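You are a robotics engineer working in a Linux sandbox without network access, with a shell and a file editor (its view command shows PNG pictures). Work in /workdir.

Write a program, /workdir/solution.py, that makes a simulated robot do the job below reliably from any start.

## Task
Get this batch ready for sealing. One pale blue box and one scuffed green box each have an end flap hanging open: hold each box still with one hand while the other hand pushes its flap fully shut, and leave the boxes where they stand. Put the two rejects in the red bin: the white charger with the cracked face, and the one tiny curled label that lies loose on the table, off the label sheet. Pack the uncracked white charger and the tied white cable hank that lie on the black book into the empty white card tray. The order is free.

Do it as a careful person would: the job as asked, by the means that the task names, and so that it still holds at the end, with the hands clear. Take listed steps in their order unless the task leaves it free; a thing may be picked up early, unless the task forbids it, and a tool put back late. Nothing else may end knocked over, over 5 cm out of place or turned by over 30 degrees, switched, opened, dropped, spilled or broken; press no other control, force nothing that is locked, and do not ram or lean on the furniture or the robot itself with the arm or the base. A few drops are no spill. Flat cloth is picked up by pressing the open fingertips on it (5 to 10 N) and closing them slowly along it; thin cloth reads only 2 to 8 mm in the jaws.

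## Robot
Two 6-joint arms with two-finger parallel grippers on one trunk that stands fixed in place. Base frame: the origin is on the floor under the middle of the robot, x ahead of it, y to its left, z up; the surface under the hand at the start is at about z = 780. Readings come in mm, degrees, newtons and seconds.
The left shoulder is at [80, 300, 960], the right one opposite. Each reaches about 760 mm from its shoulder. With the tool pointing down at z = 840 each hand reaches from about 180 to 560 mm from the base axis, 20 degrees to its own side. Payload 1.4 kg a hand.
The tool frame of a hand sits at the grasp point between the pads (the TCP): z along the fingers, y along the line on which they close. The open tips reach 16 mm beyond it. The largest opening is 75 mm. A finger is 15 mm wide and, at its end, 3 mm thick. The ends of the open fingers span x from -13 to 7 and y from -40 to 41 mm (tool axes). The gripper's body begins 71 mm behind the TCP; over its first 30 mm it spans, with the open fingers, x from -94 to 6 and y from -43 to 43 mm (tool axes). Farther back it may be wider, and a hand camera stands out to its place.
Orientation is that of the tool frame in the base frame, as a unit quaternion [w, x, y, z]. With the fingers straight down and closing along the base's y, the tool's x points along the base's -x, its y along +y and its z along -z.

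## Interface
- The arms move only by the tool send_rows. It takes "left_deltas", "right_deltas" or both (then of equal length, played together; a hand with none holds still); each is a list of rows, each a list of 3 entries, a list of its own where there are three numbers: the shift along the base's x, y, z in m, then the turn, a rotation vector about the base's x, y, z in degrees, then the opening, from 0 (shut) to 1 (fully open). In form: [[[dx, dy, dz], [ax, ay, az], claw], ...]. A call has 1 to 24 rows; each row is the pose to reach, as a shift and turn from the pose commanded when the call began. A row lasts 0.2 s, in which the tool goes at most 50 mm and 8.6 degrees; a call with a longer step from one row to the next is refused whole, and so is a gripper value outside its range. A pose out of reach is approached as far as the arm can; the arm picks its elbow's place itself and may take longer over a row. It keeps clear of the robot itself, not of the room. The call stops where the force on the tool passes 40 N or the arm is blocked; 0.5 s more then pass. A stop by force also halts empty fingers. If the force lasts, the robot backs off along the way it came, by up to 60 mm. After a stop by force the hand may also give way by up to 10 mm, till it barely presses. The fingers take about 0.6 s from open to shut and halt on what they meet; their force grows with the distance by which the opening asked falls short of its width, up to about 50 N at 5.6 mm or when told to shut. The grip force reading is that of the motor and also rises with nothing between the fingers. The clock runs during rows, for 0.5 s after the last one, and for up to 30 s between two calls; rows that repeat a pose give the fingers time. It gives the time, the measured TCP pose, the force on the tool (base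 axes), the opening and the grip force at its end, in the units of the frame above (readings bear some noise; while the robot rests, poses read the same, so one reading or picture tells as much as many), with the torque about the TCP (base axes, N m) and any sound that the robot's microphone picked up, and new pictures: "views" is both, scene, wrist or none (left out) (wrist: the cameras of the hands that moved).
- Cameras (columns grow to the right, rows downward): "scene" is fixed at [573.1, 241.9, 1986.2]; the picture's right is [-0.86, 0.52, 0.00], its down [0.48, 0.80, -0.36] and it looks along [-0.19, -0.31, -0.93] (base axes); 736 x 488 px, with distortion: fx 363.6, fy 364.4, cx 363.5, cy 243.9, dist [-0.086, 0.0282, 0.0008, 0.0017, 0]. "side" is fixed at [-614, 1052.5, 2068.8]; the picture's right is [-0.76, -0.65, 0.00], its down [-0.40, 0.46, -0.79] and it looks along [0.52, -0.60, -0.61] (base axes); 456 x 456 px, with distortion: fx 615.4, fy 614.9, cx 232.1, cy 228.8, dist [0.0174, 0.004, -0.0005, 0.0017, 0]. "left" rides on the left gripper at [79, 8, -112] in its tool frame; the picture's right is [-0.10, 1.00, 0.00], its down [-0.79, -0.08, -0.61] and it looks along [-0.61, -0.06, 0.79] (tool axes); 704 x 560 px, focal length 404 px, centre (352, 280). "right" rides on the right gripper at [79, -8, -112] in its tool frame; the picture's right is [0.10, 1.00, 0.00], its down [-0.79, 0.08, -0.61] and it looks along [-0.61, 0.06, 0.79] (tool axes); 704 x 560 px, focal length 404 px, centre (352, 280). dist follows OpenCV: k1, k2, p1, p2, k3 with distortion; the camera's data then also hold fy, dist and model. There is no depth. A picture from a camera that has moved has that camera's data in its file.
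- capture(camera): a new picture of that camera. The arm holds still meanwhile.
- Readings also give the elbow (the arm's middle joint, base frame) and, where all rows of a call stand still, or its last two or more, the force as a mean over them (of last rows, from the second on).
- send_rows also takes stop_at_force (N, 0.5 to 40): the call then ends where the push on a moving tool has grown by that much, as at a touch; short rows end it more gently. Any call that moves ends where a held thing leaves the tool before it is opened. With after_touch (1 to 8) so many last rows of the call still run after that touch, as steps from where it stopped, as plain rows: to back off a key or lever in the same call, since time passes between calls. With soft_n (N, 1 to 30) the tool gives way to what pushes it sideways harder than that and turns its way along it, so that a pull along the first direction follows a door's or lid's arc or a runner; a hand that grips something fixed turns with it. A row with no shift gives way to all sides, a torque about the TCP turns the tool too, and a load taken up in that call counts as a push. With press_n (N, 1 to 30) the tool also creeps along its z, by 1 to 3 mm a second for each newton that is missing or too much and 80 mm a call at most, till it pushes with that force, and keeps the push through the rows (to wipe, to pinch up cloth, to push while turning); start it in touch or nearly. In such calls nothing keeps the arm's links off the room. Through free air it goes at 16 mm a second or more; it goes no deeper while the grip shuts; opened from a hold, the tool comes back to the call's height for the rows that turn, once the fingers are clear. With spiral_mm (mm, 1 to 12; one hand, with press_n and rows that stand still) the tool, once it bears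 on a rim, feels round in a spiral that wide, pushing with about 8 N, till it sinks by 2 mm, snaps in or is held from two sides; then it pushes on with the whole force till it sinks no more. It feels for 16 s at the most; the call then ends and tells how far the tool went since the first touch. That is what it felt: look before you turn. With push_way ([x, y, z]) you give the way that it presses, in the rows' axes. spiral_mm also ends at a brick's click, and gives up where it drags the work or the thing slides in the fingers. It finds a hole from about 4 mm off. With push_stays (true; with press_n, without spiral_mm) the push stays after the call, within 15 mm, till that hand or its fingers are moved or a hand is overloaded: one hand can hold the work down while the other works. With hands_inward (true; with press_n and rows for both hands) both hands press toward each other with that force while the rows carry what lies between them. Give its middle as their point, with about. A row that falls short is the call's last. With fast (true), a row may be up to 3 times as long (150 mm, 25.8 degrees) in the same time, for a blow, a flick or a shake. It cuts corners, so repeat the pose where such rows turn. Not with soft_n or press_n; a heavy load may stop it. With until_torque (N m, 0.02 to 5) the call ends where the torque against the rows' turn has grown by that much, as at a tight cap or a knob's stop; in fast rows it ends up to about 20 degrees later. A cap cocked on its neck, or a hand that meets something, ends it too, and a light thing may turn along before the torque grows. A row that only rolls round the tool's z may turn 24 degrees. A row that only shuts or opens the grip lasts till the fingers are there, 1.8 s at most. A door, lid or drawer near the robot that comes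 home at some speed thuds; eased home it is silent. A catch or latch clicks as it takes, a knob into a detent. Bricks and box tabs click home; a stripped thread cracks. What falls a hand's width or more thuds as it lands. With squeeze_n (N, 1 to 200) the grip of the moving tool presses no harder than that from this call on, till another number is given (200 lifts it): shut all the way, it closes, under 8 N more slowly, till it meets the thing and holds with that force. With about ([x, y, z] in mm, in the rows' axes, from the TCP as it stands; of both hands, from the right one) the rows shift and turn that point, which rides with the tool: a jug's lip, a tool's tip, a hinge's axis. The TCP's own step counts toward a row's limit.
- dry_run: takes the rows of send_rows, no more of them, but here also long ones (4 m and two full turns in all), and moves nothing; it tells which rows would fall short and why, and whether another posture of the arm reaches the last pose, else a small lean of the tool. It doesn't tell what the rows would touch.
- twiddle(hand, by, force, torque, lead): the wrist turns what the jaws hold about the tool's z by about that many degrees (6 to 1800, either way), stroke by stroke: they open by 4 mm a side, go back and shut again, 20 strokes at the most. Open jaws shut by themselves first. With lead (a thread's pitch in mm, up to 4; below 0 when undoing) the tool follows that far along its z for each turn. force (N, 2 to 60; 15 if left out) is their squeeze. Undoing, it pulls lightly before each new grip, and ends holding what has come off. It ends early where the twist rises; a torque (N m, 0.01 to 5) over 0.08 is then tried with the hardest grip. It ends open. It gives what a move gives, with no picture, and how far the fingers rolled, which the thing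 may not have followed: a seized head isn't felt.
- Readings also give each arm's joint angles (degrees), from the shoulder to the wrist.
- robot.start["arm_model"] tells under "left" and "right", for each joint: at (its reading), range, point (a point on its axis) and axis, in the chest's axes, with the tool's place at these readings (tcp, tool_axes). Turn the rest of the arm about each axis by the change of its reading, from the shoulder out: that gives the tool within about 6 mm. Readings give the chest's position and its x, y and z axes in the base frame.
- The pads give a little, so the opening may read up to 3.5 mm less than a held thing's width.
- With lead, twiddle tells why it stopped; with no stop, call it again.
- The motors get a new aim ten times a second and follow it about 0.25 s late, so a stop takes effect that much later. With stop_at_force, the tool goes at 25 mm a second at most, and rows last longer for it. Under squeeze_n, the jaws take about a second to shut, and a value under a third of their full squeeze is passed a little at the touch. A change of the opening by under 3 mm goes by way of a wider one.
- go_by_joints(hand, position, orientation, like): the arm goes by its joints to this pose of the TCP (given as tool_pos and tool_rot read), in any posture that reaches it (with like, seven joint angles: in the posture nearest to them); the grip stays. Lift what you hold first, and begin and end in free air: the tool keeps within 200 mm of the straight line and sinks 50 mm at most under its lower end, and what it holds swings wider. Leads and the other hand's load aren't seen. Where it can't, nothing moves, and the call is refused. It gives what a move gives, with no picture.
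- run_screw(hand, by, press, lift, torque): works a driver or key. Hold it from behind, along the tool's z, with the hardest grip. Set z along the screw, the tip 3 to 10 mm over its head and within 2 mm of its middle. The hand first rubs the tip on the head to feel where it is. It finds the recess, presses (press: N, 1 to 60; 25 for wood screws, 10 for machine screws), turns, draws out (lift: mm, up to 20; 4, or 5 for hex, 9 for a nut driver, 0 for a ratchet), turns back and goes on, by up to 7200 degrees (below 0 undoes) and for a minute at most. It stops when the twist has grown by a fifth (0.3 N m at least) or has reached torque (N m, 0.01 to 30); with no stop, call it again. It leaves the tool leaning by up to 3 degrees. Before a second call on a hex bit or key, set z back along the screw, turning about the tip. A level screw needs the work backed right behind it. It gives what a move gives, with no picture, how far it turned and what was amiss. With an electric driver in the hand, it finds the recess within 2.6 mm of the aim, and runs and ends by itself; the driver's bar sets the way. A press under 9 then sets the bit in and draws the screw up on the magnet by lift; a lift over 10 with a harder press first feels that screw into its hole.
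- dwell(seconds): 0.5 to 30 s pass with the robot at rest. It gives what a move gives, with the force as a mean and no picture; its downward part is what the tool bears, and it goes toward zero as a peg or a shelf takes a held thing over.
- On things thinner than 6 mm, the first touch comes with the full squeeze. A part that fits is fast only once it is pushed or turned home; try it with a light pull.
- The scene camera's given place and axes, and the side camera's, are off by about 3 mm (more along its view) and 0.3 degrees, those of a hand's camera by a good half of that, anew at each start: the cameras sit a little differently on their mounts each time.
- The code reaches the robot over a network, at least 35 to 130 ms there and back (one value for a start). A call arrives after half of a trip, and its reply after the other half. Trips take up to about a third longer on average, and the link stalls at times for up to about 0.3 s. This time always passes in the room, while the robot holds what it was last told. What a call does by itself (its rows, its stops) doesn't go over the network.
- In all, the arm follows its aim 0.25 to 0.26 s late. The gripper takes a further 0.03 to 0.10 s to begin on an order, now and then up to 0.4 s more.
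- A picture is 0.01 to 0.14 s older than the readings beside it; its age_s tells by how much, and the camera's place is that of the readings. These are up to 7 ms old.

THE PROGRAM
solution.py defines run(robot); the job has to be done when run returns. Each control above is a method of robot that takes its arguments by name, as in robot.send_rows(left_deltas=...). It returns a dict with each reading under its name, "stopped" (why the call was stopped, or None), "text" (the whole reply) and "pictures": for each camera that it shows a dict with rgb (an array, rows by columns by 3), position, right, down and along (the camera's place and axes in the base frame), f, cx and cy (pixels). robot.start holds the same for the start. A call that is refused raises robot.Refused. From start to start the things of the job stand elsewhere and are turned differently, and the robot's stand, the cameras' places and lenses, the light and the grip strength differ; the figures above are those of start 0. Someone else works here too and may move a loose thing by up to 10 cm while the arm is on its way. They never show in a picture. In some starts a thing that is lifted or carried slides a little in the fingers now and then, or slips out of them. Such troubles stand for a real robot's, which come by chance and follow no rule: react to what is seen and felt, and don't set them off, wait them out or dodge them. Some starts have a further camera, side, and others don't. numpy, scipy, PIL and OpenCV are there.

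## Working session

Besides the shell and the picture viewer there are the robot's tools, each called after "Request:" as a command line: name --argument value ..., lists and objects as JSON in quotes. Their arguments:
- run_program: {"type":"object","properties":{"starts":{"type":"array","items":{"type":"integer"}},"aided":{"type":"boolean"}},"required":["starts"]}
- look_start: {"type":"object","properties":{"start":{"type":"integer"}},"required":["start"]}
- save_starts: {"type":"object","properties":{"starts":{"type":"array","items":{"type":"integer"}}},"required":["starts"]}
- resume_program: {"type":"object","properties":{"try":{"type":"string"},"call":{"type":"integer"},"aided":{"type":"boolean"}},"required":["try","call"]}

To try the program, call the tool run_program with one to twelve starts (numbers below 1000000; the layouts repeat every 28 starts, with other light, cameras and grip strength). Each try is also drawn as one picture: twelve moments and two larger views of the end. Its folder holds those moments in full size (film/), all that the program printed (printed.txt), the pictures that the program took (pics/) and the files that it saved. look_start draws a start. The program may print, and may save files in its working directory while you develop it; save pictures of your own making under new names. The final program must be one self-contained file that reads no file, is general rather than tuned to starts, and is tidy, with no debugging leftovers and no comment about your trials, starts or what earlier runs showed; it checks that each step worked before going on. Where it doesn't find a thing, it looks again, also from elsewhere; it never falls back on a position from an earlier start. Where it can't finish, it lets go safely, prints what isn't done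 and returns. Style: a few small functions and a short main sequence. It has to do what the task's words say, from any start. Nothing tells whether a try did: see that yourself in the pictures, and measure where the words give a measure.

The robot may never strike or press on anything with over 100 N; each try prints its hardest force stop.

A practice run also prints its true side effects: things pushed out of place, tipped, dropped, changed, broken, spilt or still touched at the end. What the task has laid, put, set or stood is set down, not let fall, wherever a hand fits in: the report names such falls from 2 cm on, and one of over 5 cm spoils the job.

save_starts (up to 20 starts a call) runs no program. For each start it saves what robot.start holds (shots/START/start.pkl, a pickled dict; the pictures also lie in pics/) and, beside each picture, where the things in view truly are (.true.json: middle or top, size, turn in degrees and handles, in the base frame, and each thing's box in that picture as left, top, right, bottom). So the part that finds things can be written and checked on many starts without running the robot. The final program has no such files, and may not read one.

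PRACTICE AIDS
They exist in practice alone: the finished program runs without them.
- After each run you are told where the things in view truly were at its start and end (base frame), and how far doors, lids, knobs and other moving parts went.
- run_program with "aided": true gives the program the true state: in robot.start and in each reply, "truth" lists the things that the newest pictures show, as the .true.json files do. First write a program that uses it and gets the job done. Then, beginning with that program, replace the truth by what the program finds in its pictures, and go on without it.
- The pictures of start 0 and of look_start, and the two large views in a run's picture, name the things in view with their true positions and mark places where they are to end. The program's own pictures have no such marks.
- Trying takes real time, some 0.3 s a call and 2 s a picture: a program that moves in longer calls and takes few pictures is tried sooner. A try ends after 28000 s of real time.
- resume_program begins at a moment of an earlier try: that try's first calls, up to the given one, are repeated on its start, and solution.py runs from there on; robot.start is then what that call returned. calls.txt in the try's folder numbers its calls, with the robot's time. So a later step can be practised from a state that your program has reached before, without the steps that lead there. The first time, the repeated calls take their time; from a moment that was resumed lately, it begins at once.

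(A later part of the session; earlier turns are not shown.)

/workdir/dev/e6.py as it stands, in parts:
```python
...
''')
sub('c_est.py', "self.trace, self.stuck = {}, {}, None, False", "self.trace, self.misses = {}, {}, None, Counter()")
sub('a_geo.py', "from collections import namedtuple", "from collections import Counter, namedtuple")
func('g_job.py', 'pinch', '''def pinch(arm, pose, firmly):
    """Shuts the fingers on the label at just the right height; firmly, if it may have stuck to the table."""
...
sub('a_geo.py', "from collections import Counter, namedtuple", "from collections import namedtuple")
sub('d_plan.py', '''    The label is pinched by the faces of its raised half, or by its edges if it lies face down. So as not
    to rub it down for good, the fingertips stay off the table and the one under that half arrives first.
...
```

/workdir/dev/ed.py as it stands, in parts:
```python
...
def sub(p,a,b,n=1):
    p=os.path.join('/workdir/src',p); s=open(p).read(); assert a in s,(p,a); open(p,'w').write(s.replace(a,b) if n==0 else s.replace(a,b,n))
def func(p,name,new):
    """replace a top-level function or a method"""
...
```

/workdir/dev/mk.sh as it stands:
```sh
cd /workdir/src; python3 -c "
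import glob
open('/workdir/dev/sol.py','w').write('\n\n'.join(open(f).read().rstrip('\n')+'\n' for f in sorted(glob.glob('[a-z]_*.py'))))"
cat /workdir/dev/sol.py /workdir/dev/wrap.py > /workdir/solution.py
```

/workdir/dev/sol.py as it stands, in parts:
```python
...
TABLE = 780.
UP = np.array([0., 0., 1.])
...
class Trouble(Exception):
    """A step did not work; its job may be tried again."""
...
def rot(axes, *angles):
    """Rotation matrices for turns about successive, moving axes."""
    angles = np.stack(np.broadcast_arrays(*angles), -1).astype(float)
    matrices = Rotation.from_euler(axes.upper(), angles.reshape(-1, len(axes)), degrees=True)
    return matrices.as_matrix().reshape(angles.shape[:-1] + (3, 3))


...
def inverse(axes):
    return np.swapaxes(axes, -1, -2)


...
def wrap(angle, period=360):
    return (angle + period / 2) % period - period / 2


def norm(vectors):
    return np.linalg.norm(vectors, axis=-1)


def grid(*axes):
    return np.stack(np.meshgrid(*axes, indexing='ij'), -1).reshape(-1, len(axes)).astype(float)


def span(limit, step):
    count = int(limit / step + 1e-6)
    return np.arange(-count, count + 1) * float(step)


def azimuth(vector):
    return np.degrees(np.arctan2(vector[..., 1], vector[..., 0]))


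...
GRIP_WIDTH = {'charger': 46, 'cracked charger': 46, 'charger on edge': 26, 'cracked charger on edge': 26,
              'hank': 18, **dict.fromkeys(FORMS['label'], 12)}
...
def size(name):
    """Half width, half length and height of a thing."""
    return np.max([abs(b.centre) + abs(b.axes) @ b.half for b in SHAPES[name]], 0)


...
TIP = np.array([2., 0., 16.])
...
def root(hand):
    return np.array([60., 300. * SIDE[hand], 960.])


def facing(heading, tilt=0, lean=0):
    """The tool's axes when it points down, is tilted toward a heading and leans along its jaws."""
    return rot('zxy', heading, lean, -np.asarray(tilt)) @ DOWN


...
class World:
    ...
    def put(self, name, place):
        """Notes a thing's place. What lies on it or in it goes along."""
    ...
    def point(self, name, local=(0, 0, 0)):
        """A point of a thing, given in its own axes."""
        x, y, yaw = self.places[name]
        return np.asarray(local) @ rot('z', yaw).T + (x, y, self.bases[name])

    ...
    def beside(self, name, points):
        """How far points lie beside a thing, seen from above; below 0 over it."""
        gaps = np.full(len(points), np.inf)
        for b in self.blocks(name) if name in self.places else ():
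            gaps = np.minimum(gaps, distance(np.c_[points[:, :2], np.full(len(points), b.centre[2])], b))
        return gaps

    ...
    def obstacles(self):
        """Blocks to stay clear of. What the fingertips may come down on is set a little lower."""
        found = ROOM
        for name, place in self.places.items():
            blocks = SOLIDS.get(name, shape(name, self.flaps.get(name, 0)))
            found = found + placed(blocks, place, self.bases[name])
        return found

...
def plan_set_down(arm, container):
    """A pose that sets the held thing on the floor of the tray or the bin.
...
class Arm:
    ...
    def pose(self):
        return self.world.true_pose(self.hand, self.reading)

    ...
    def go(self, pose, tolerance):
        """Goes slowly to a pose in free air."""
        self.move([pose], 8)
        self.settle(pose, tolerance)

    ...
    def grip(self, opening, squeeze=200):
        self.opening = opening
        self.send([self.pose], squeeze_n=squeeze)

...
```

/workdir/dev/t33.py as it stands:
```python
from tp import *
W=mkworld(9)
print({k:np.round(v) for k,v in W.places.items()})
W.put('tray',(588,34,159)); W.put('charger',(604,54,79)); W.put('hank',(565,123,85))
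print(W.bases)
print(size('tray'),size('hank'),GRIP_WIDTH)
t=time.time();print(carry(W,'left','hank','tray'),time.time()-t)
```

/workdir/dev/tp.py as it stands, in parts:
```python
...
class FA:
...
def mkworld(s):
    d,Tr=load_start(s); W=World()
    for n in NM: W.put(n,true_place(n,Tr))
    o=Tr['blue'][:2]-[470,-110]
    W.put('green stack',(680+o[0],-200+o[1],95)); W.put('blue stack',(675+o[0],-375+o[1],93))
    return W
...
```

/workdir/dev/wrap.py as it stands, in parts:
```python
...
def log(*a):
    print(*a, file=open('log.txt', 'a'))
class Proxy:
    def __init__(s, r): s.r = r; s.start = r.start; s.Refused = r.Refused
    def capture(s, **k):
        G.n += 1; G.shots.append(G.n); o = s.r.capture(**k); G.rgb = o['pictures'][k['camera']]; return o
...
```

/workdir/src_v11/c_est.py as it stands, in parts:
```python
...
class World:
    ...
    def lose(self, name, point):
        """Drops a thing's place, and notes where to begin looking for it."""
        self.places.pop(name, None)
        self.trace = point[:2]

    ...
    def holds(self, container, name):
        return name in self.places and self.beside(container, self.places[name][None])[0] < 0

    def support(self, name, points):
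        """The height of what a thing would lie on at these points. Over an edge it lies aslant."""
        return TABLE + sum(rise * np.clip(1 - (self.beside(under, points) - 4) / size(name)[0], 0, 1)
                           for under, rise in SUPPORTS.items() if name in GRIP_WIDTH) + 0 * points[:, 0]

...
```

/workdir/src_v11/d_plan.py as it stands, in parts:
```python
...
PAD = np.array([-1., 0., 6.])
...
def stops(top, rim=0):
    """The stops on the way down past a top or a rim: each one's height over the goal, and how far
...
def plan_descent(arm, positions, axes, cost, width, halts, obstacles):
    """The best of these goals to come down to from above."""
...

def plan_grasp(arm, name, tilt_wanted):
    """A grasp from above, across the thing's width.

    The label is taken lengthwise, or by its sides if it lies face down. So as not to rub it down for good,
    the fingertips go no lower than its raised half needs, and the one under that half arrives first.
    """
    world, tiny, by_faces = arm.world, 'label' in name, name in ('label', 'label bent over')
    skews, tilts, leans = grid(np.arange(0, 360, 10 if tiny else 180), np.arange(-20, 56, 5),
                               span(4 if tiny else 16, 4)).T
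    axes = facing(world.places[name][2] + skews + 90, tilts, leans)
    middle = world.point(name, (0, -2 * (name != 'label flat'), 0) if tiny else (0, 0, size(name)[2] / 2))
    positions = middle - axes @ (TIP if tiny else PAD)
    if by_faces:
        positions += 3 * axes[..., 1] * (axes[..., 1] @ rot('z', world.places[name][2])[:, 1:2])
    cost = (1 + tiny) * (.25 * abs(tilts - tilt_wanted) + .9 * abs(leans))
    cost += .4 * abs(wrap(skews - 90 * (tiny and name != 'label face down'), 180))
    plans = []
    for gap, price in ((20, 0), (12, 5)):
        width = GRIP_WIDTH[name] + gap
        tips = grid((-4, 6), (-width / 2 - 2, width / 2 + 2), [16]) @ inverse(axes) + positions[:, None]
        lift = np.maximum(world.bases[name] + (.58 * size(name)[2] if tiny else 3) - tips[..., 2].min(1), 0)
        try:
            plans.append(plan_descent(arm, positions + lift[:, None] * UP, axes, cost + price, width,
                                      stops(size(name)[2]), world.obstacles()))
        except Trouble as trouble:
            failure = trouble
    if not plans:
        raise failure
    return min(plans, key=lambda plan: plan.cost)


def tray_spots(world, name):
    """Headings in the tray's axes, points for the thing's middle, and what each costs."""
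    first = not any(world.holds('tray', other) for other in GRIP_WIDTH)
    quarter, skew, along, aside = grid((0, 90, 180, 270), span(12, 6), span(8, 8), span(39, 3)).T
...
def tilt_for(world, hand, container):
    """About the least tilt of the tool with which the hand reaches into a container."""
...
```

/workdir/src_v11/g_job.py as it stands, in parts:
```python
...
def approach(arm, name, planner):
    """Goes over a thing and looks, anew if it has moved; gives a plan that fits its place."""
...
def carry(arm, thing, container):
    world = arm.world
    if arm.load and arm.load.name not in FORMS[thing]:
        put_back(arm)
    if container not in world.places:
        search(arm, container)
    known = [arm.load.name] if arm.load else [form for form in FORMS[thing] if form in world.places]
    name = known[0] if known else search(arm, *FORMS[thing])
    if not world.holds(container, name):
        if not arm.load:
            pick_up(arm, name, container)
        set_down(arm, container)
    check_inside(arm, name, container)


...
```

```bash
cd /workdir/dev; cp sol.py sol_old.py; python3 - <<'EOF'
from ed import *
func('d_plan.py','plan_grasp','''
def plan_grasp(arm, name, tilt_wanted):
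    """A grasp from above, across the thing's width; in a tight spot toward one end of it, or askew.

    The label is taken lengthwise, or by its sides if it lies face down. So as not to rub it down for good,
    the fingertips go no lower than its raised half needs, and the one under that half arrives first.
    """
    world, tiny, by_faces = arm.world, 'label' in name, name in ('label', 'label bent over')
    ways = grid(np.arange(0, 360, 10), [0]) if tiny else grid(grid((0, 180), span(36, 12)).sum(1),
                                                              span(.67, .33) * size(name)[1])
    way, tilts, leans = grid(np.arange(len(ways)), np.arange(-20, 56, 5), span(4 if tiny else 16, 4)).T
    skews, along = ways[way.astype(int)].T
    axes = facing(world.places[name][2] + skews + 90, tilts, leans)
    middle = (0, -2 * (name != 'label flat'), 0) if tiny else np.outer(along, (0, 1, 0)) + size(name) * UP / 2
    positions = world.point(name, middle) - axes @ (TIP if tiny else PAD)
    if by_faces:
        positions += 3 * axes[..., 1] * (axes[..., 1] @ rot('z', world.places[name][2])[:, 1:2])
    askew = abs(wrap(skews - 90 * (tiny and name != 'label face down'), 180))
    cost = (1 + tiny) * (.25 * abs(tilts - tilt_wanted) + .9 * abs(leans)) + .4 * (askew + abs(along))
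    cost += 15 * (askew + abs(along) > 0) * (not tiny)
    plans = []
    for gap, price in ((20, 0), (12, 5)):
        width = GRIP_WIDTH[name] + gap
        tips = grid((-4, 6), (-width / 2 - 2, width / 2 + 2), [16]) @ inverse(axes) + positions[:, None]
        lift = np.maximum(world.bases[name] + (.58 * size(name)[2] if tiny else 3) - tips[..., 2].min(1), 0)
        try:
            plans.append(plan_descent(arm, positions + lift[:, None] * UP, axes, cost + price, width,
                                      stops(size(name)[2]), world.obstacles()))
        except Trouble as trouble:
            failure = trouble
    if not plans:
        raise failure
    return min(plans, key=lambda plan: plan.cost)
''')
EOF
sh mk.sh; cp ../final_v11.py ../solution.py
cat > mcg.py <<'EOF'
from tp import *
import sol_old, pickle
name=sys.argv[1]; rng=np.random.default_rng(int(sys.argv[2])); T0=time.time()
cont,h=('bin','right') if 'cracked' in name else ('tray','left')
def cloud(name,pl):
    s=size(name); return grid(np.linspace(-s[0],s[0],5),np.linspace(-s[1],s[1],9),[0])@rot('z',pl[2]).T+(*pl[:2],0)
while time.time()-T0<float(sys.argv[3]):
    s=int(rng.choice([s for s in range(28) if s!=17])); W=mkworld(s)
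    a0=W.places.pop(name)
    if name=='hank':
        del W.places['charger']
    for _ in range(1000):
        t=rng.uniform(); pl=np.r_[a0[:2]*(1-t)+W.places[cont][:2]*t+rng.normal(0,25,2),rng.uniform(0,360)]
        g={n:W.beside(n,cloud(name,pl)).min() for n in W.places if n not in('label',)}
        if min(g.values())>0 and min(v for k,v in g.items() if k!='book')<16: break
    else: continue
    W.put(name,pl); a=FA(W,h)
    try: sol_old.plan_grasp(a,name,tilt_for(W,h,cont)); old='ok '
    except sol_old.Trouble: old='BAD'
    t=time.time()
    try:
        g2=plan_grasp(a,name,tilt_for(W,h,cont)); p,R=g2.poses[-1]; o=(W.point(name)-p)@R
        r='ok c%.0f w%.0f along%.0f skew%.0f'%(g2.cost,g2.width,((p+R@PAD-W.point(name))@rot('z',pl[2]))[1],wrap(azimuth(R[:,1])-pl[2],180))
    except Trouble: r='BAD'
    print(s,min(g,key=g.get),'%.0f'%min(g.values()),np.round(pl),old,r,'%.1fs'%(time.time()-t),flush=True)
EOF
export OMP_NUM_THREADS=1; (python3 t33.py | tail -1; python3 mcg.py hank 1 60) > o1.txt 2>&1 & python3 mcg.py charger 2 60 > o2.txt 2>&1; wait; cat o1.txt; echo; cat o2.txt
```

```text
hank: c34 h-5 t40 l0 z799 sl60 rm5 > c8 h-21 t35 l0 z807 sl54 rm6 d5 10.007808446884155
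12 tray 1 [447. 230.  78.] ok  ok c14 w38 along0 skew0 0.8s
13 book 11 [599. 192. 271.] ok  ok c16 w30 along0 skew0 0.8s
6 tray 1 [491.  46.  83.] BAD ok c24 w38 along14 skew0 1.6s
12 tray 1 [440. 220. 325.] ok  ok c22 w30 along0 skew0 1.8s
26 tray 16 [606. 202.  24.] ok  ok c7 w38 along0 skew-0 0.8s
7 tray 4 [540. 190. 278.] BAD ok c75 w38 along-28 skew-36 16.8s
21 book 2 [586. 294.  80.] ok  ok c36 w30 along0 skew0 5.9s
20 tray 13 [455. 146. 210.] ok  ok c5 w38 along0 skew0 0.8s
24 tray 8 [504. 175. 354.] ok  ok c6 w38 along0 skew-0 0.8s
5 tray 8 [459. 213. 227.] ok  ok c4 w38 along0 skew0 0.8s
20 tray 8 [447. 142. 142.] ok  ok c4 w38 along0 skew-0 0.9s
24 tray 3 [546. 151. 218.] BAD ok c31 w38 along-28 skew-0 2.6s
18 tray 11 [507. 103. 111.] ok  ok c4 w38 along0 skew-0 0.8s
6 tray 3 [513.  59. 135.] ok  ok c20 w38 along0 skew0 1.0s
27 tray 16 [579. 223. 102.] ok  ok c4 w38 along0 skew0 0.8s
4 tray 0 [535. 121. 257.] ok  ok c15 w30 along0 skew0 0.8s
26 book 1 [574. 220.   6.] ok  ok c8 w38 along0 skew-0 0.8s
19 book 10 [607. 160. 337.] ok  ok c20 w38 along0 skew-0 1.0s
8 tray 2 [642. 289. 356.] ok  ok c34 w38 along0 skew0 1.7s
5 tray 1 [524. 220. 207.] ok  ok c4 w38 along0 skew0 0.8s
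22 tray 2 [453.  73. 304.] ok  ok c30 w38 along0 skew0 14.8s

23 tray 16 [436. 137. 249.] ok  ok c24 w66 along0 skew0 1.2s
7 book 0 [602. 205. 122.] ok  ok c29 w58 along0 skew0 1.5s
24 tray 14 [570. 161. 201.] ok  ok c17 w58 along0 skew-0 0.7s
9 tray 9 [536. 148. 354.] ok  ok c9 w66 along0 skew0 0.8s
14 tray 8 [545. 131. 344.] ok  ok c32 w66 along8 skew12 3.6s
25 book 9 [657. 194. 264.] ok  ok c3 w66 along0 skew-0 0.8s
11 book 8 [486. 183.  88.] BAD ok c85 w66 along-8 skew-36 18.1s
3 tray 8 [531. 216. 288.] BAD ok c61 w58 along17 skew12 16.5s
26 book 1 [575. 237. 100.] ok  ok c20 w66 along0 skew0 0.8s
25 tray 3 [662. 203. 283.] ok  ok c9 w66 along0 skew-0 0.8s
6 tray 0 [554.  46. 326.] ok  ok c17 w66 along0 skew0 0.8s
19 tray 16 [555. 164. 212.] ok  ok c4 w66 along0 skew0 0.7s
25 hank 3 [652. 277. 181.] BAD ok c81 w66 along17 skew36 4.4s
```

```bash
cd /workdir/dev; cat wrap.py; cat > cmpg.py <<'EOF'
from tp import *
import sol_old
for s in map(int,sys.argv[1:]):
    W=mkworld(s); o=[]
    for name,cont,h in (('label','bin','right'),('cracked charger','bin','right'),('charger','tray','left'),('hank','tray','left')):
        a=FA(W,h); t=time.time()
        try: g0=sol_old.plan_grasp(a,name,tilt_for(W,h,cont))
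        except sol_old.Trouble: g0=None
        t1=time.time(); g1=plan_grasp(a,name,tilt_for(W,h,cont))
        same=g0 is not None and np.allclose(g0.poses[-1][0],g1.poses[-1][0]) and np.allclose(g0.poses[-1][1],g1.poses[-1][1])
        o.append('%s %s c%.0f %.1f/%.1fs'%(name[:5],'same' if same else 'DIFF(%s)'%(g0 and round(g0.cost)),g1.cost,t1-t,time.time()-t1))
        del W.places[name]
    print(s,' | '.join(o),flush=True)
EOF
export OMP_NUM_THREADS=1; python3 cmpg.py 0 1 2 3 4 5 6 7 8 9 10 11 12 13 > o1.txt 2>&1 & python3 cmpg.py 14 15 16 18 19 20 21 22 23 24 25 26 27 > o2.txt 2>&1; wait; cat o1.txt o2.txt
```

```text
# ================= dev wrapper
import time, pickle, traceback
np.set_printoptions(precision=1, suppress=True, linewidth=220)
G = type('G', (), dict(n=0, clock=0, depth=0, looks=[], shots=[], rgb=None, arms={}))
def log(*a):
    print(*a, file=open('log.txt', 'a'))
class Proxy:
    def __init__(s, r): s.r = r; s.start = r.start; s.Refused = r.Refused
    def capture(s, **k):
        G.n += 1; G.shots.append(G.n); o = s.r.capture(**k); G.rgb = o['pictures'][k['camera']]; return o
    def send_rows(s, **k):
        G.n += 1; o = s.r.send_rows(**k); G.clock = o['clock']; return o
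_pinit = Picture.__init__
def pinit(s, d):
    _pinit(s, d); s.rgb = d['rgb']; s.n = G.n
Picture.__init__ = pinit
_send = Arm.send
def send(s, poses, step=45, **o):
    poses = list(poses); h = s.hand; G.arms[h] = s
    try: r = _send(s, poses, step, **o)
    except Trouble:
        log('   %3d LOST' % G.n, s.pose[0], s.width, s.reply['stopped'], s.reply['text'][-300:] if not s.reply['stopped'] else ''); raise
    extra = [l[:200] for l in s.reply['text'].split('\n') if not l.startswith(('left_', 'right_', 'chest', 'clock', 'left joints', 'right joints', 'truth'))]
    log('   %3d %5.1f' % (G.n, G.clock), h[0], len(poses), poses[-1][0], 'err', s.pose[0] - poses[-1][0], '%.1f' % norm(turn_between(s.pose[1], poses[-1][1])), 'F', np.array(s.reply[h + '_ft_force']), *(('H', s.other.pose[0], np.array(s.reply[s.other.hand + '_ft_force'])) if s.other.preload else ()), 'w', s.width, 'G' if o else '', extra or '')
    return r
Arm.send = send
def draw(im, pic, blocks, col, k=1):
    for b in blocks:
        if (b.centre - pic.position) @ pic.axes[:, 2] < 50 + .3 * b.half.max(): continue
        m, p, o, t = edges(b, 1000)
        for a, c in zip(m - p, m + p):
            u = pic.project(np.array([a, c]) @ b.axes.T + b.centre) * k
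            cv2.line(im, tuple((u[0] * 8 - 4).astype(int)), tuple((u[1] * 8 - 4).astype(int)), col, 1, cv2.LINE_AA, 3)
def overlay(w, pic, cam):
    im = (255 * (pic.rgb[..., ::-1] / 255) ** .75).astype(np.uint8).copy()
    for n in w.places: draw(im, pic, w.blocks(n), (0, 255, 255) if n in LANDMARKS else (255, 0, 255))
    a = G.arms.get(cam)
    if a and a.load:
        p, R = a.pose
        draw(im, pic, [b._replace(centre=p + R @ (a.load.origin + a.load.axes @ b.centre), axes=R @ a.load.axes @ b.axes) for b in SHAPES[a.load.name]], (0, 255, 0))
    cv2.imwrite('v%03d.jpg' % pic.n, im[:400] if cam != 'scene' else im); pic.cam = cam
_obs = World.observe
def obs(w, pic, cam, aim):
    sh = []; ff = w.fine_fit; p0, a0 = aim(w.state[w.slot[cam]])
    def spy(*a):
        o = ff(*a); sh.append((o[2], len(a[1]))); return o
    w.fine_fit = spy; ok = _obs(w, pic, cam, aim); del w.fine_fit
    at = np.array([0, 0, 140. if cam != 'scene' else 1200])
    log('  look', pic.n, cam, ok, '%.2f/%d' % (sh[-1] if sh else (0, 0)), 'jump', pic.position + pic.axes @ at - p0 - a0 @ at, '%.1f' % norm(turn_between(a0, pic.axes)))
    overlay(w, pic, cam); a = G.arms.get(cam)
    G.looks.append(dict(n=pic.n, k=G.shots.index(pic.n), cam=cam, position=pic.position, axes=pic.axes, world=copy.deepcopy(w.__dict__), arm=a and {k: v for k, v in a.__dict__.items() if k in ('hand', 'load', 'opening', 'zero', 'reading', 'width', 'eye')}))
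    return ok
World.observe = obs
_bp = best_place
def best_place(w, pic, name, area):
    t = time.process_time(); o = _bp(w, pic, name, area)
    log('  best', pic.n, name, o[0], '%.2f' % o[1], 'd', o[0] - w.places[name] if name in w.places else '', '%.1fs' % (time.process_time() - t)); return o
_find = find
def find(w, pic, *a):
    o = _find(w, pic, *a)
    if hasattr(pic, 'cam'): overlay(w, pic, pic.cam)
    return o
def traced(name):
    f = globals()[name]
    def g(*a, **k):
        t = time.process_time(); tag = [x if isinstance(x, str) else x.hand for x in a if isinstance(x, (str, Arm))]
        if name in ('survey', 'search', 'pick_up', 'set_down', 'shut_flap', 'put_back', 'hold_down', 'push_home'): log('>', name, *tag, '@%d' % G.n)
        try: o = f(*a, **k)
        except Trouble as e:
            log('!!', name, *tag, e); raise
        if isinstance(o, Plan):
            p, R = o.poses[-1]; e = Rotation.from_matrix(R @ DOWN).as_euler('ZXY', degrees=True)
            log('  ' + name, *tag, p, 'head %.0f tilt %.0f lean %.0f w %.0f cost %.0f slack %.0f' % (e[0], -e[2], e[1], o.width, o.cost, min(slack(a[0].coords(q)) for q in o.poses)), '%.1fs' % (time.process_time() - t))
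        if name in ('mount_shift', 'lies_there', 'shows_shut', 'lower', 'in_place', 'clings'): log('  =' + name, o)
        return o
    globals()[name] = g
for n_ in TRACED if 'TRACED' in globals() else ('mount_shift', 'survey', 'search', 'pick_up', 'set_down', 'shut_flap', 'put_back', 'hold_down', 'push_home', 'clings', 'lies_there', 'shows_shut', 'lower', 'in_place', 'plan_route', 'plan_grasp', 'plan_set_down', 'plan_push', 'plan_hold'): traced(n_)
_run = run
def run(robot):
    try: _run(Proxy(robot))
    except Exception:
        log(traceback.format_exc()); print(traceback.format_exc()[-600:])
    log('END calls', G.n, 'clock', G.clock, 'cpu %.0f' % time.process_time())
    for l in G.looks:
        if l['arm'] and l['arm']['load']: l['arm']['load'] = tuple(l['arm']['load'])[:3] + (None,)
    pickle.dump(G.looks, open('looks.pkl', 'wb'))
ONLY = None
_attempt = attempt
def attempt(arms, job, *a):
    if ONLY and not any(x in ONLY for x in a if isinstance(x, str)): return None
    return _attempt(arms, job, *a)
0 label same c4 0.6/0.6s | crack same c13 0.4/0.8s | charg same c5 0.4/0.7s | hank same c3 0.4/0.7s
1 label same c5 0.6/0.7s | crack same c13 0.4/0.8s | charg same c5 0.4/0.7s | hank same c4 0.4/0.8s
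2 label same c4 0.6/0.7s | crack same c6 0.5/0.8s | charg same c6 0.4/0.7s | hank same c5 0.4/0.8s
3 label same c30 2.9/2.9s | crack same c4 0.4/0.8s | charg same c6 0.4/0.7s | hank same c3 0.4/0.7s
4 label same c5 0.6/0.6s | crack same c13 0.7/1.0s | charg same c3 0.4/0.7s | hank same c5 0.4/0.7s
5 label same c4 0.6/0.6s | crack same c6 0.4/0.8s | charg same c4 0.4/0.7s | hank same c3 0.4/0.8s
6 label same c4 0.6/0.6s | crack same c9 0.4/0.8s | charg same c3 0.4/0.7s | hank same c5 0.4/0.7s
7 label same c4 0.6/0.6s | crack same c7 0.4/0.8s | charg same c5 0.3/0.7s | hank same c3 0.4/0.7s
8 label same c5 0.6/0.6s | crack same c8 0.4/0.8s | charg same c3 0.3/0.7s | hank same c3 0.4/0.7s
9 label same c25 1.7/1.7s | crack same c6 0.4/0.8s | charg same c3 0.4/0.7s | hank same c8 0.4/0.7s
10 label same c15 0.7/0.6s | crack same c17 0.4/0.8s | charg same c3 0.4/0.7s | hank same c17 0.4/0.7s
11 label same c10 0.6/0.6s | crack same c8 0.5/0.8s | charg same c3 0.4/0.7s | hank same c3 0.4/0.8s
12 label same c4 0.7/0.7s | crack same c4 0.4/0.8s | charg same c4 0.4/0.7s | hank same c5 0.4/0.7s
13 label same c9 0.6/0.6s | crack same c19 0.4/0.8s | charg same c8 0.4/0.7s | hank same c4 0.4/0.8s
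14 label same c13 0.6/0.6s | crack same c10 0.5/0.8s | charg same c3 0.3/0.7s | hank same c3 0.4/0.7s
15 label same c5 0.6/0.6s | crack same c9 0.5/0.8s | charg same c3 0.4/0.7s | hank same c6 0.4/0.7s
16 label same c5 0.6/0.6s | crack same c18 0.5/0.8s | charg same c9 0.4/0.8s | hank same c3 0.4/0.8s
18 label same c12 0.6/0.6s | crack same c14 0.5/0.8s | charg same c4 0.4/0.7s | hank same c6 0.4/0.7s
19 label same c5 0.7/0.6s | crack same c18 0.5/0.8s | charg same c3 0.4/0.7s | hank same c3 0.4/0.7s
20 label same c4 0.6/0.6s | crack same c19 0.4/0.7s | charg same c5 0.4/0.7s | hank same c3 0.4/0.7s
21 label same c4 0.6/0.6s | crack same c7 0.4/0.7s | charg same c12 0.4/0.7s | hank same c9 0.4/0.7s
22 label same c4 0.6/0.6s | crack same c15 0.4/0.8s | charg same c5 0.4/0.7s | hank same c2 0.4/0.7s
23 label same c6 0.6/0.6s | crack same c16 0.4/0.7s | charg same c5 0.4/0.7s | hank same c5 0.4/0.7s
24 label same c7 0.5/0.6s | crack same c11 0.4/0.7s | charg same c3 0.3/0.7s | hank same c3 0.4/0.7s
25 label same c10 0.6/0.6s | crack same c7 0.4/0.7s | charg same c5 0.4/0.7s | hank same c3 0.4/0.8s
26 label same c9 0.7/0.6s | crack same c9 0.4/0.8s | charg same c8 0.4/0.7s | hank same c5 0.4/0.8s
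27 label same c13 0.7/0.7s | crack same c13 0.5/0.8s | charg same c3 0.4/0.7s | hank same c8 0.4/0.8s
```

```bash
cd /workdir/dev; sh mk.sh; echo "ONLY=['charger','hank']" >> ../solution.py
```

```text
(no output)
```

Request:
resume_program --try "081_start3033" --call 172

```text
start 3033: the program ran to its end; ended at 360 s after 0 calls; force stops 0; side effects: none; picture: runs/082_start3033/film.png
truly, at the start (base frame, mm): unsealed speaker box middle [570.0, -160.0, 811.0], turned -90.0 degrees; flap of the unsealed speaker box middle [479.0, -160.0, 801.0], turned to 51.4 degrees (shut 0.0, open 70.0); scuffed charger box middle [420.0, 10.0, 799.0], turned 0.0 degrees; flap of the scuffed charger box middle [420.0, -78.0, 802.0], turned to 47.6 degrees (shut 0.0, open 70.0); cracked wall charger middle [547.0, -281.0, 793.0], turned 76.0 degrees; reject bin top [419.0, -446.0, 784.0], turned -177.0 degrees; curled stray label middle [480.0, -300.0, 780.0], turned -90.0 degrees; wall charger middle [511.0, 366.0, 806.0], turned 78.0 degrees; card tray inside top [588.0, 38.0, 782.0], turned 156.0 degrees; tied cable hank middle [524.0, 279.0, 801.0], turned 174.0 degrees; curled stray label end middle [474.0, -300.0, 784.0], turned to -64.0 degrees (shut 0.0, open 90.0); reject bin middle [419.0, -446.0, 842.0], turned -177.0 degrees; tally book middle [550.0, 320.0, 786.0], turned 0.0 degrees; rear flap of the scuffed charger box middle [420.0, 84.0, 796.0], turned to 0.0 degrees (shut 0.0, open 70.0); flap of the sealed charger box marked b middle [698.0, -269.0, 799.0], turned to 0.0 degrees (shut 0.0, open 70.0); card tray middle [588.0, 38.0, 793.0], turned 156.0 degrees
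truly, at the end (base frame, mm): unsealed speaker box middle [570.0, -160.0, 811.0], turned -90.0 degrees; flap of the unsealed speaker box middle [479.0, -160.0, 801.0], turned to 51.4 degrees (shut 0.0, open 70.0); scuffed charger box middle [420.0, 10.0, 799.0], turned 0.0 degrees; flap of the scuffed charger box middle [420.0, -78.0, 802.0], turned to 47.6 degrees (shut 0.0, open 70.0); cracked wall charger middle [416.0, -423.0, 797.0], turned 3.0 degrees; reject bin top [419.0, -446.0, 784.0], turned -177.0 degrees; wall charger middle [604.0, 54.0, 797.0], turned 79.0 degrees; card tray inside top [588.0, 34.0, 782.0], turned 159.0 degrees; tied cable hank middle [565.0, 123.0, 788.0], turned 85.0 degrees; reject bin middle [419.0, -446.0, 842.0], turned -177.0 degrees
truly, parts that move: flap of the unsealed speaker box turns from 0 (shut) to 70 (open) degrees: 51.4 at the start, 51.4 to 51.4 on the way, 51.4 at the end; flap of the scuffed charger box turns from 0 (shut) to 70 (open) degrees: 47.6 at the start, 47.6 to 47.6 on the way, 47.6 at the end; curled stray label end turns from 0 (shut) to 90 (open) degrees: -64 at the start, -87.2 to -64 on the way, -84.7 at the end; rear flap of the scuffed charger box turns from 0 (shut) to 70 (open) degrees: 0 at the start, 0 to 0 on the way, 0 at the end; flap of the sealed charger box marked b turns from 0 (shut) to 70 (open) degrees: 0 at the start, 0 to 0 on the way, 0 at the end; flap of the loosely sealed speaker box turns from 0 (shut) to 70 (open) degrees: -0 at the start, -0 to -0 on the way, -0 at the end; end of the label in the first column of the first  turns from 0 (shut) to 90 (open) degrees: -0 at the start, -0 to -0 on the way, -0 at the end; end of the label in the first column of the second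 turns from 0 (shut) to 90 (open) degrees: 0 at the start, 0 to 0 on the way, 0 at the end
Traceback (most recent call last):
  File "solution.py", line 1850, in run
    try: _run(Proxy(robot))
         ~~~~^^^^^^^^^^^^^^
  File "solution.py", line 1754, in run
    arms = left, right = Arm(robot, world, 'left'), Arm(robot, world, 'right')
                         ~~~^^^^^^^^^^^^^^^^^^^^^^
  File "solution.py", line 1104, in __init__
    picture, (position, axes) = Picture(robot.start['pictures'][hand]), self.reading
                                        ~~~~~~~~~~~~~~~~~~~~~~~^^^^^^
KeyError: 'left'
```

```bash
cd /workdir/dev; python3 - <<'EOF'
s=open('wrap.py').read()
s=s.replace("def __init__(s, r): s.r = r; s.start = r.start; s.Refused = r.Refused","""def __init__(s, r):
        s.r = r; s.start = dict(r.start); s.Refused = r.Refused
        if not all(h in s.start.get('pictures', {}) for h in ('left', 'right')):
            s.start['pictures'] = {h: r.capture(camera=h)['pictures'][h] for h in ('left', 'right')}""")
open('wrap.py','w').write(s)
EOF
sh mk.sh; echo "ONLY=['charger','hank']" >> ../solution.py
```

```text
(no output)
```

Request:
resume_program --try "081_start3033" --call 172

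```text
start 3033: the program ran to its end; ended at 589 s after 96 calls; force stops 0; side effects: none; picture: runs/083_start3033/film.png
truly, at the start (base frame, mm): unsealed speaker box middle [570.0, -160.0, 811.0], turned -90.0 degrees; flap of the unsealed speaker box middle [479.0, -160.0, 801.0], turned to 51.4 degrees (shut 0.0, open 70.0); scuffed charger box middle [420.0, 10.0, 799.0], turned 0.0 degrees; flap of the scuffed charger box middle [420.0, -78.0, 802.0], turned to 47.6 degrees (shut 0.0, open 70.0); cracked wall charger middle [547.0, -281.0, 793.0], turned 76.0 degrees; reject bin top [419.0, -446.0, 784.0], turned -177.0 degrees; curled stray label middle [480.0, -300.0, 780.0], turned -90.0 degrees; wall charger middle [511.0, 366.0, 806.0], turned 78.0 degrees; card tray inside top [588.0, 38.0, 782.0], turned 156.0 degrees; tied cable hank middle [524.0, 279.0, 801.0], turned 174.0 degrees; curled stray label end middle [474.0, -300.0, 784.0], turned to -64.0 degrees (shut 0.0, open 90.0); reject bin middle [419.0, -446.0, 842.0], turned -177.0 degrees; tally book middle [550.0, 320.0, 786.0], turned 0.0 degrees; rear flap of the scuffed charger box middle [420.0, 84.0, 796.0], turned to 0.0 degrees (shut 0.0, open 70.0); flap of the sealed charger box marked b middle [698.0, -269.0, 799.0], turned to 0.0 degrees (shut 0.0, open 70.0); card tray middle [588.0, 38.0, 793.0], turned 156.0 degrees
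truly, at the end (base frame, mm): unsealed speaker box middle [570.0, -160.0, 811.0], turned -90.0 degrees; flap of the unsealed speaker box middle [479.0, -160.0, 801.0], turned to 51.4 degrees (shut 0.0, open 70.0); scuffed charger box middle [420.0, 10.0, 799.0], turned 0.0 degrees; flap of the scuffed charger box middle [420.0, -78.0, 802.0], turned to 47.6 degrees (shut 0.0, open 70.0); cracked wall charger middle [416.0, -423.0, 797.0], turned 3.0 degrees; reject bin top [419.0, -446.0, 784.0], turned -177.0 degrees; wall charger middle [610.0, 59.0, 797.0], turned 73.0 degrees; card tray inside top [588.0, 34.0, 782.0], turned 159.0 degrees; tied cable hank middle [577.0, 10.0, 792.0], turned 66.0 degrees; reject bin middle [419.0, -446.0, 842.0], turned -177.0 degrees
truly, parts that move: flap of the unsealed speaker box turns from 0 (shut) to 70 (open) degrees: 51.4 at the start, 51.4 to 51.4 on the way, 51.4 at the end; flap of the scuffed charger box turns from 0 (shut) to 70 (open) degrees: 47.6 at the start, 47.6 to 47.6 on the way, 47.6 at the end; curled stray label end turns from 0 (shut) to 90 (open) degrees: -64 at the start, -84.7 to -64 on the way, -84.7 at the end; rear flap of the scuffed charger box turns from 0 (shut) to 70 (open) degrees: 0 at the start, 0 to 0 on the way, 0 at the end; flap of the sealed charger box marked b turns from 0 (shut) to 70 (open) degrees: 0 at the start, 0 to 0 on the way, 0 at the end; second strip of backing paper turns from 0 (shut) to 100 (open) degrees: -4 at the start, -4 to -4 on the way, -4 at the end; third strip of backing paper turns from 0 (shut) to 100 (open) degrees: 0 at the start, 0 to 0 on the way, 0 at the end; end of the label in the first column of the first  turns from 0 (shut) to 90 (open) degrees: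 -0 at the start, -0 to -0 on the way, -0 at the end
```

```bash
cd /workdir/runs/083_start3033; grep -v "^   " log.txt | tail -70; ls v*.jpg
```

```text
  best 10 tray [586.3  32.3 -21.4] 0.66 d [ 0.2 -0.1 -0.2] 0.8s
  =in_place True
  best 13 green box [418.   10.6  -0.5] 0.59 d [0.1 0.7 0.1] 0.1s
  best 13 green box [418.   10.6  -0.4] 0.59 d [0.1 0.7 0.3] 1.7s
  =in_place True
  best 16 blue box [ 567.6 -161.5  -91.4] 0.74 d [ 0.5 -0.5 -1.2] 0.0s
  best 16 blue box [ 567.6 -161.4  -91.3] 0.74 d [ 0.5 -0.4 -1.1] 1.4s
  =in_place True
  best 8 charger [ 536.6  342.5 -270.5] 0.32 d  0.6s
  best 8 hank [ 466.5  295.2 -356.1] 0.22 d  4.5s
  best 5 cracked charger [ 405.  -415.7  -87.2] 0.70 d  0.6s
> survey right @19
  =mount_shift [-0.6 -1.1  1.5]
  look 23 right True 0.97/120 jump [-0.6 -0.4  1.9] 3.1
  look 26 right True 0.90/134 jump [ 0.4  2.8 -1.7] 1.0
  look 29 right True 0.95/83 jump [ 0.6  0.9 -1.5] 0.5
  look 31 right True 0.94/35 jump [ 0.1  0.6 -0.3] 0.2
  best 23 blue box [ 569.1 -161.7  -90.1] 0.70 d [-0.1  0.1  0.3] 0.0s
  best 23 blue box [ 569.1 -162.1  -90.1] 0.70 d [-0.1 -0.3  0.3] 1.6s
  =in_place True
  best 26 green box [421.1  10.2  -0.3] 0.62 d [0.7 0.6 0. ] 0.1s
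  best 26 green box [421.2  10.2  -0.1] 0.63 d [0.9 0.6 0.2] 1.9s
  =in_place True
  best 31 bin [ 415.8 -448.4 -177.7] 0.94 d [-2.  1.  0.] 0.1s
  best 31 bin [ 415.8 -449.4 -177.7] 0.95 d [-2.  0.  0.] 0.2s
  =in_place True
> search left charger charger on edge @31
  look 34 left True 0.97/31 jump [-1.4 -0.6  0.4] 0.3
  best 34 charger [451.  364.3   0.3] 0.34 d  0.7s
  best 34 charger on edge [553.2 370.3 -91.4] 0.36 d  0.5s
  look 37 left True 0.86/57 jump [ 0.1  0.9 -0. ] 0.5
  best 37 charger [451.4 242.6   0.5] 0.31 d  0.7s
  best 37 charger on edge [535.8 148.4 -94. ] 0.36 d  0.5s
  best 42 charger [ 594.2   53.5 -100.3] 0.62 d  0.7s
  look 45 left True 0.98/81 jump [ 0.4 -1.1 -0.4] 0.2
  best 45 charger [ 597.7   52.8 -101. ] 0.54 d  0.7s
  best 45 charger on edge [ 577.1   -2.7 -113. ] 0.48 d  0.5s
  look 46 left True 0.99/80 jump [-0.  -0.1 -0.1] 0.0
  =lies_there True
> search left hank @46
  look 49 left True 0.97/31 jump [-0.4  0.1 -0.2] 0.2
  best 49 hank [ 465.7  382.1 -178.9] 0.22 d  4.8s
  look 51 left True 0.86/56 jump [-0.2  0.6  0. ] 0.3
  best 51 hank [540.  355.5 -89.9] 0.21 d  4.5s
  best 53 hank [558.8 121.9 -95.6] 0.57 d  4.4s
  look 57 left True 0.93/99 jump [ 0.9 -1.2  0.2] 0.2
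  best 57 hank [565.6 121.6 -93.9] 0.49 d  4.5s
> pick_up left hank tray @57
  plan_grasp left hank [532.8 123.8 799.6] head -4 tilt 40 lean 0 w 38 cost 33 slack 60 3.0s
  look 59 left True 0.86/70 jump [0.6 0.9 0.9] 0.2
  best 59 hank [568.1 121.2 -94.7] 0.41 d [ 2.5 -0.4 -0.8] 4.8s
  look 62 left True 0.96/51 jump [-0.3 -1.1 -0.3] 0.3
  best 62 hank [569.3 121.6 -94.9] 0.26 d [ 1.2  0.4 -0.1] 1.4s
  =lower 1.3616105395809655
  look 72 left True 0.90/69 jump [ 0.3  1.4 -0.1] 0.2
  best 72 hank [ 563.2   91.6 -206.3] 0.18 d  2.2s
> set_down left tray @72
  plan_set_down left tray [548.2  19.6 805.7] head -22 tilt 35 lean -0 w 25 cost 7 slack 57 6.6s
  best 75 tray [589.6  31.7 -21.8] 0.57 d [ 0.1 -0.6 -0.2] 0.0s
  best 75 tray [589.1  32.  -21.7] 0.58 d [-0.4 -0.3 -0.1] 0.9s
  =in_place True
  look 75 left True 0.96/95 jump [ 0.6 -0.1  0.3] 0.2
  best 77 tray [591.   33.7 -21.1] 0.52 d [1.8 1.5 0.3] 0.0s
  best 77 tray [591.7  33.5 -21.1] 0.50 d [2.4 1.3 0.3] 0.8s
  =in_place True
  look 77 left True 0.93/81 jump [-1.1 -0.9  0.1] 0.1
  =lower 1.6585928408727568
  look 91 left True 0.97/99 jump [ 0.8  1.1 -0.6] 0.2
  =lies_there True
END calls 94 clock 588.4 cpu 78
v005.jpg
v008.jpg
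v010.jpg
v013.jpg
v016.jpg
v023.jpg
v026.jpg
v029.jpg
v031.jpg
v034.jpg
v037.jpg
v045.jpg
v046.jpg
v049.jpg
v051.jpg
v057.jpg
v059.jpg
v062.jpg
v072.jpg
v075.jpg
v077.jpg
v091.jpg
```

```bash
cd /workdir/dev; cp -r ../src ../src_v12; cp sol.py ../final_v12.py; python3 - <<'EOF'
from ed import *
sub('c_est.py','''    def support(self, name, points):''','''    def encloses(self, container, name):
        """Whether all of a thing lies within a container, and no end of it on the rim."""
        return (self.beside(container, self.point(name, grid((-.8, .8), (-1, 1), [0]) * size(name))) < 3).all()

    def support(self, name, points):''')
sub('g_job.py','if not world.holds(container, name):\n        if not arm.load:','if arm.load or not world.encloses(container, name):\n        if not arm.load:')
EOF
sh mk.sh; cat > rimdrop.py <<'EOF'

_sd = set_down
DONE = set()
def set_down(arm, container):
    name = arm.load.name
    if container == 'tray' and name in DROPS and name not in DONE:
        DONE.add(name); w = arm.world
        plan = approach(arm, container, lambda: plan_set_down(arm, container))
        rng = np.random.default_rng(int(abs(w.places['tray'][0]) // 20 + abs(w.places['tray'][1]) // 20) + len(name))
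        p, R = plan.poses[-1]
        d = root('left') - w.point('tray'); d[2] = 0; d /= norm(d); d = rot('z', rng.uniform(-70, 20)) @ d
        ts = np.arange(0, 100.); pts = w.point('tray') + ts[:, None] * d
        t = ts[np.argmin(abs(w.beside('tray', pts) + rng.uniform(4, 22)))]
        tgt = w.point('tray') + t * d; tgt[2] = TABLE + 80
        arm.go((tgt - R @ arm.load.origin, R), 5)
        log('DROP', name, tgt)
        arm.load = None; arm.grip(75); w.lose(name, arm.pose[0]); raise Trouble('forced drop')
    return _sd(arm, container)
EOF
cat rimdrop.py >> ../solution.py; echo "ONLY=['charger','hank']; DROPS=['hank','charger']" >> ../solution.py
```

```text
(no output)
```

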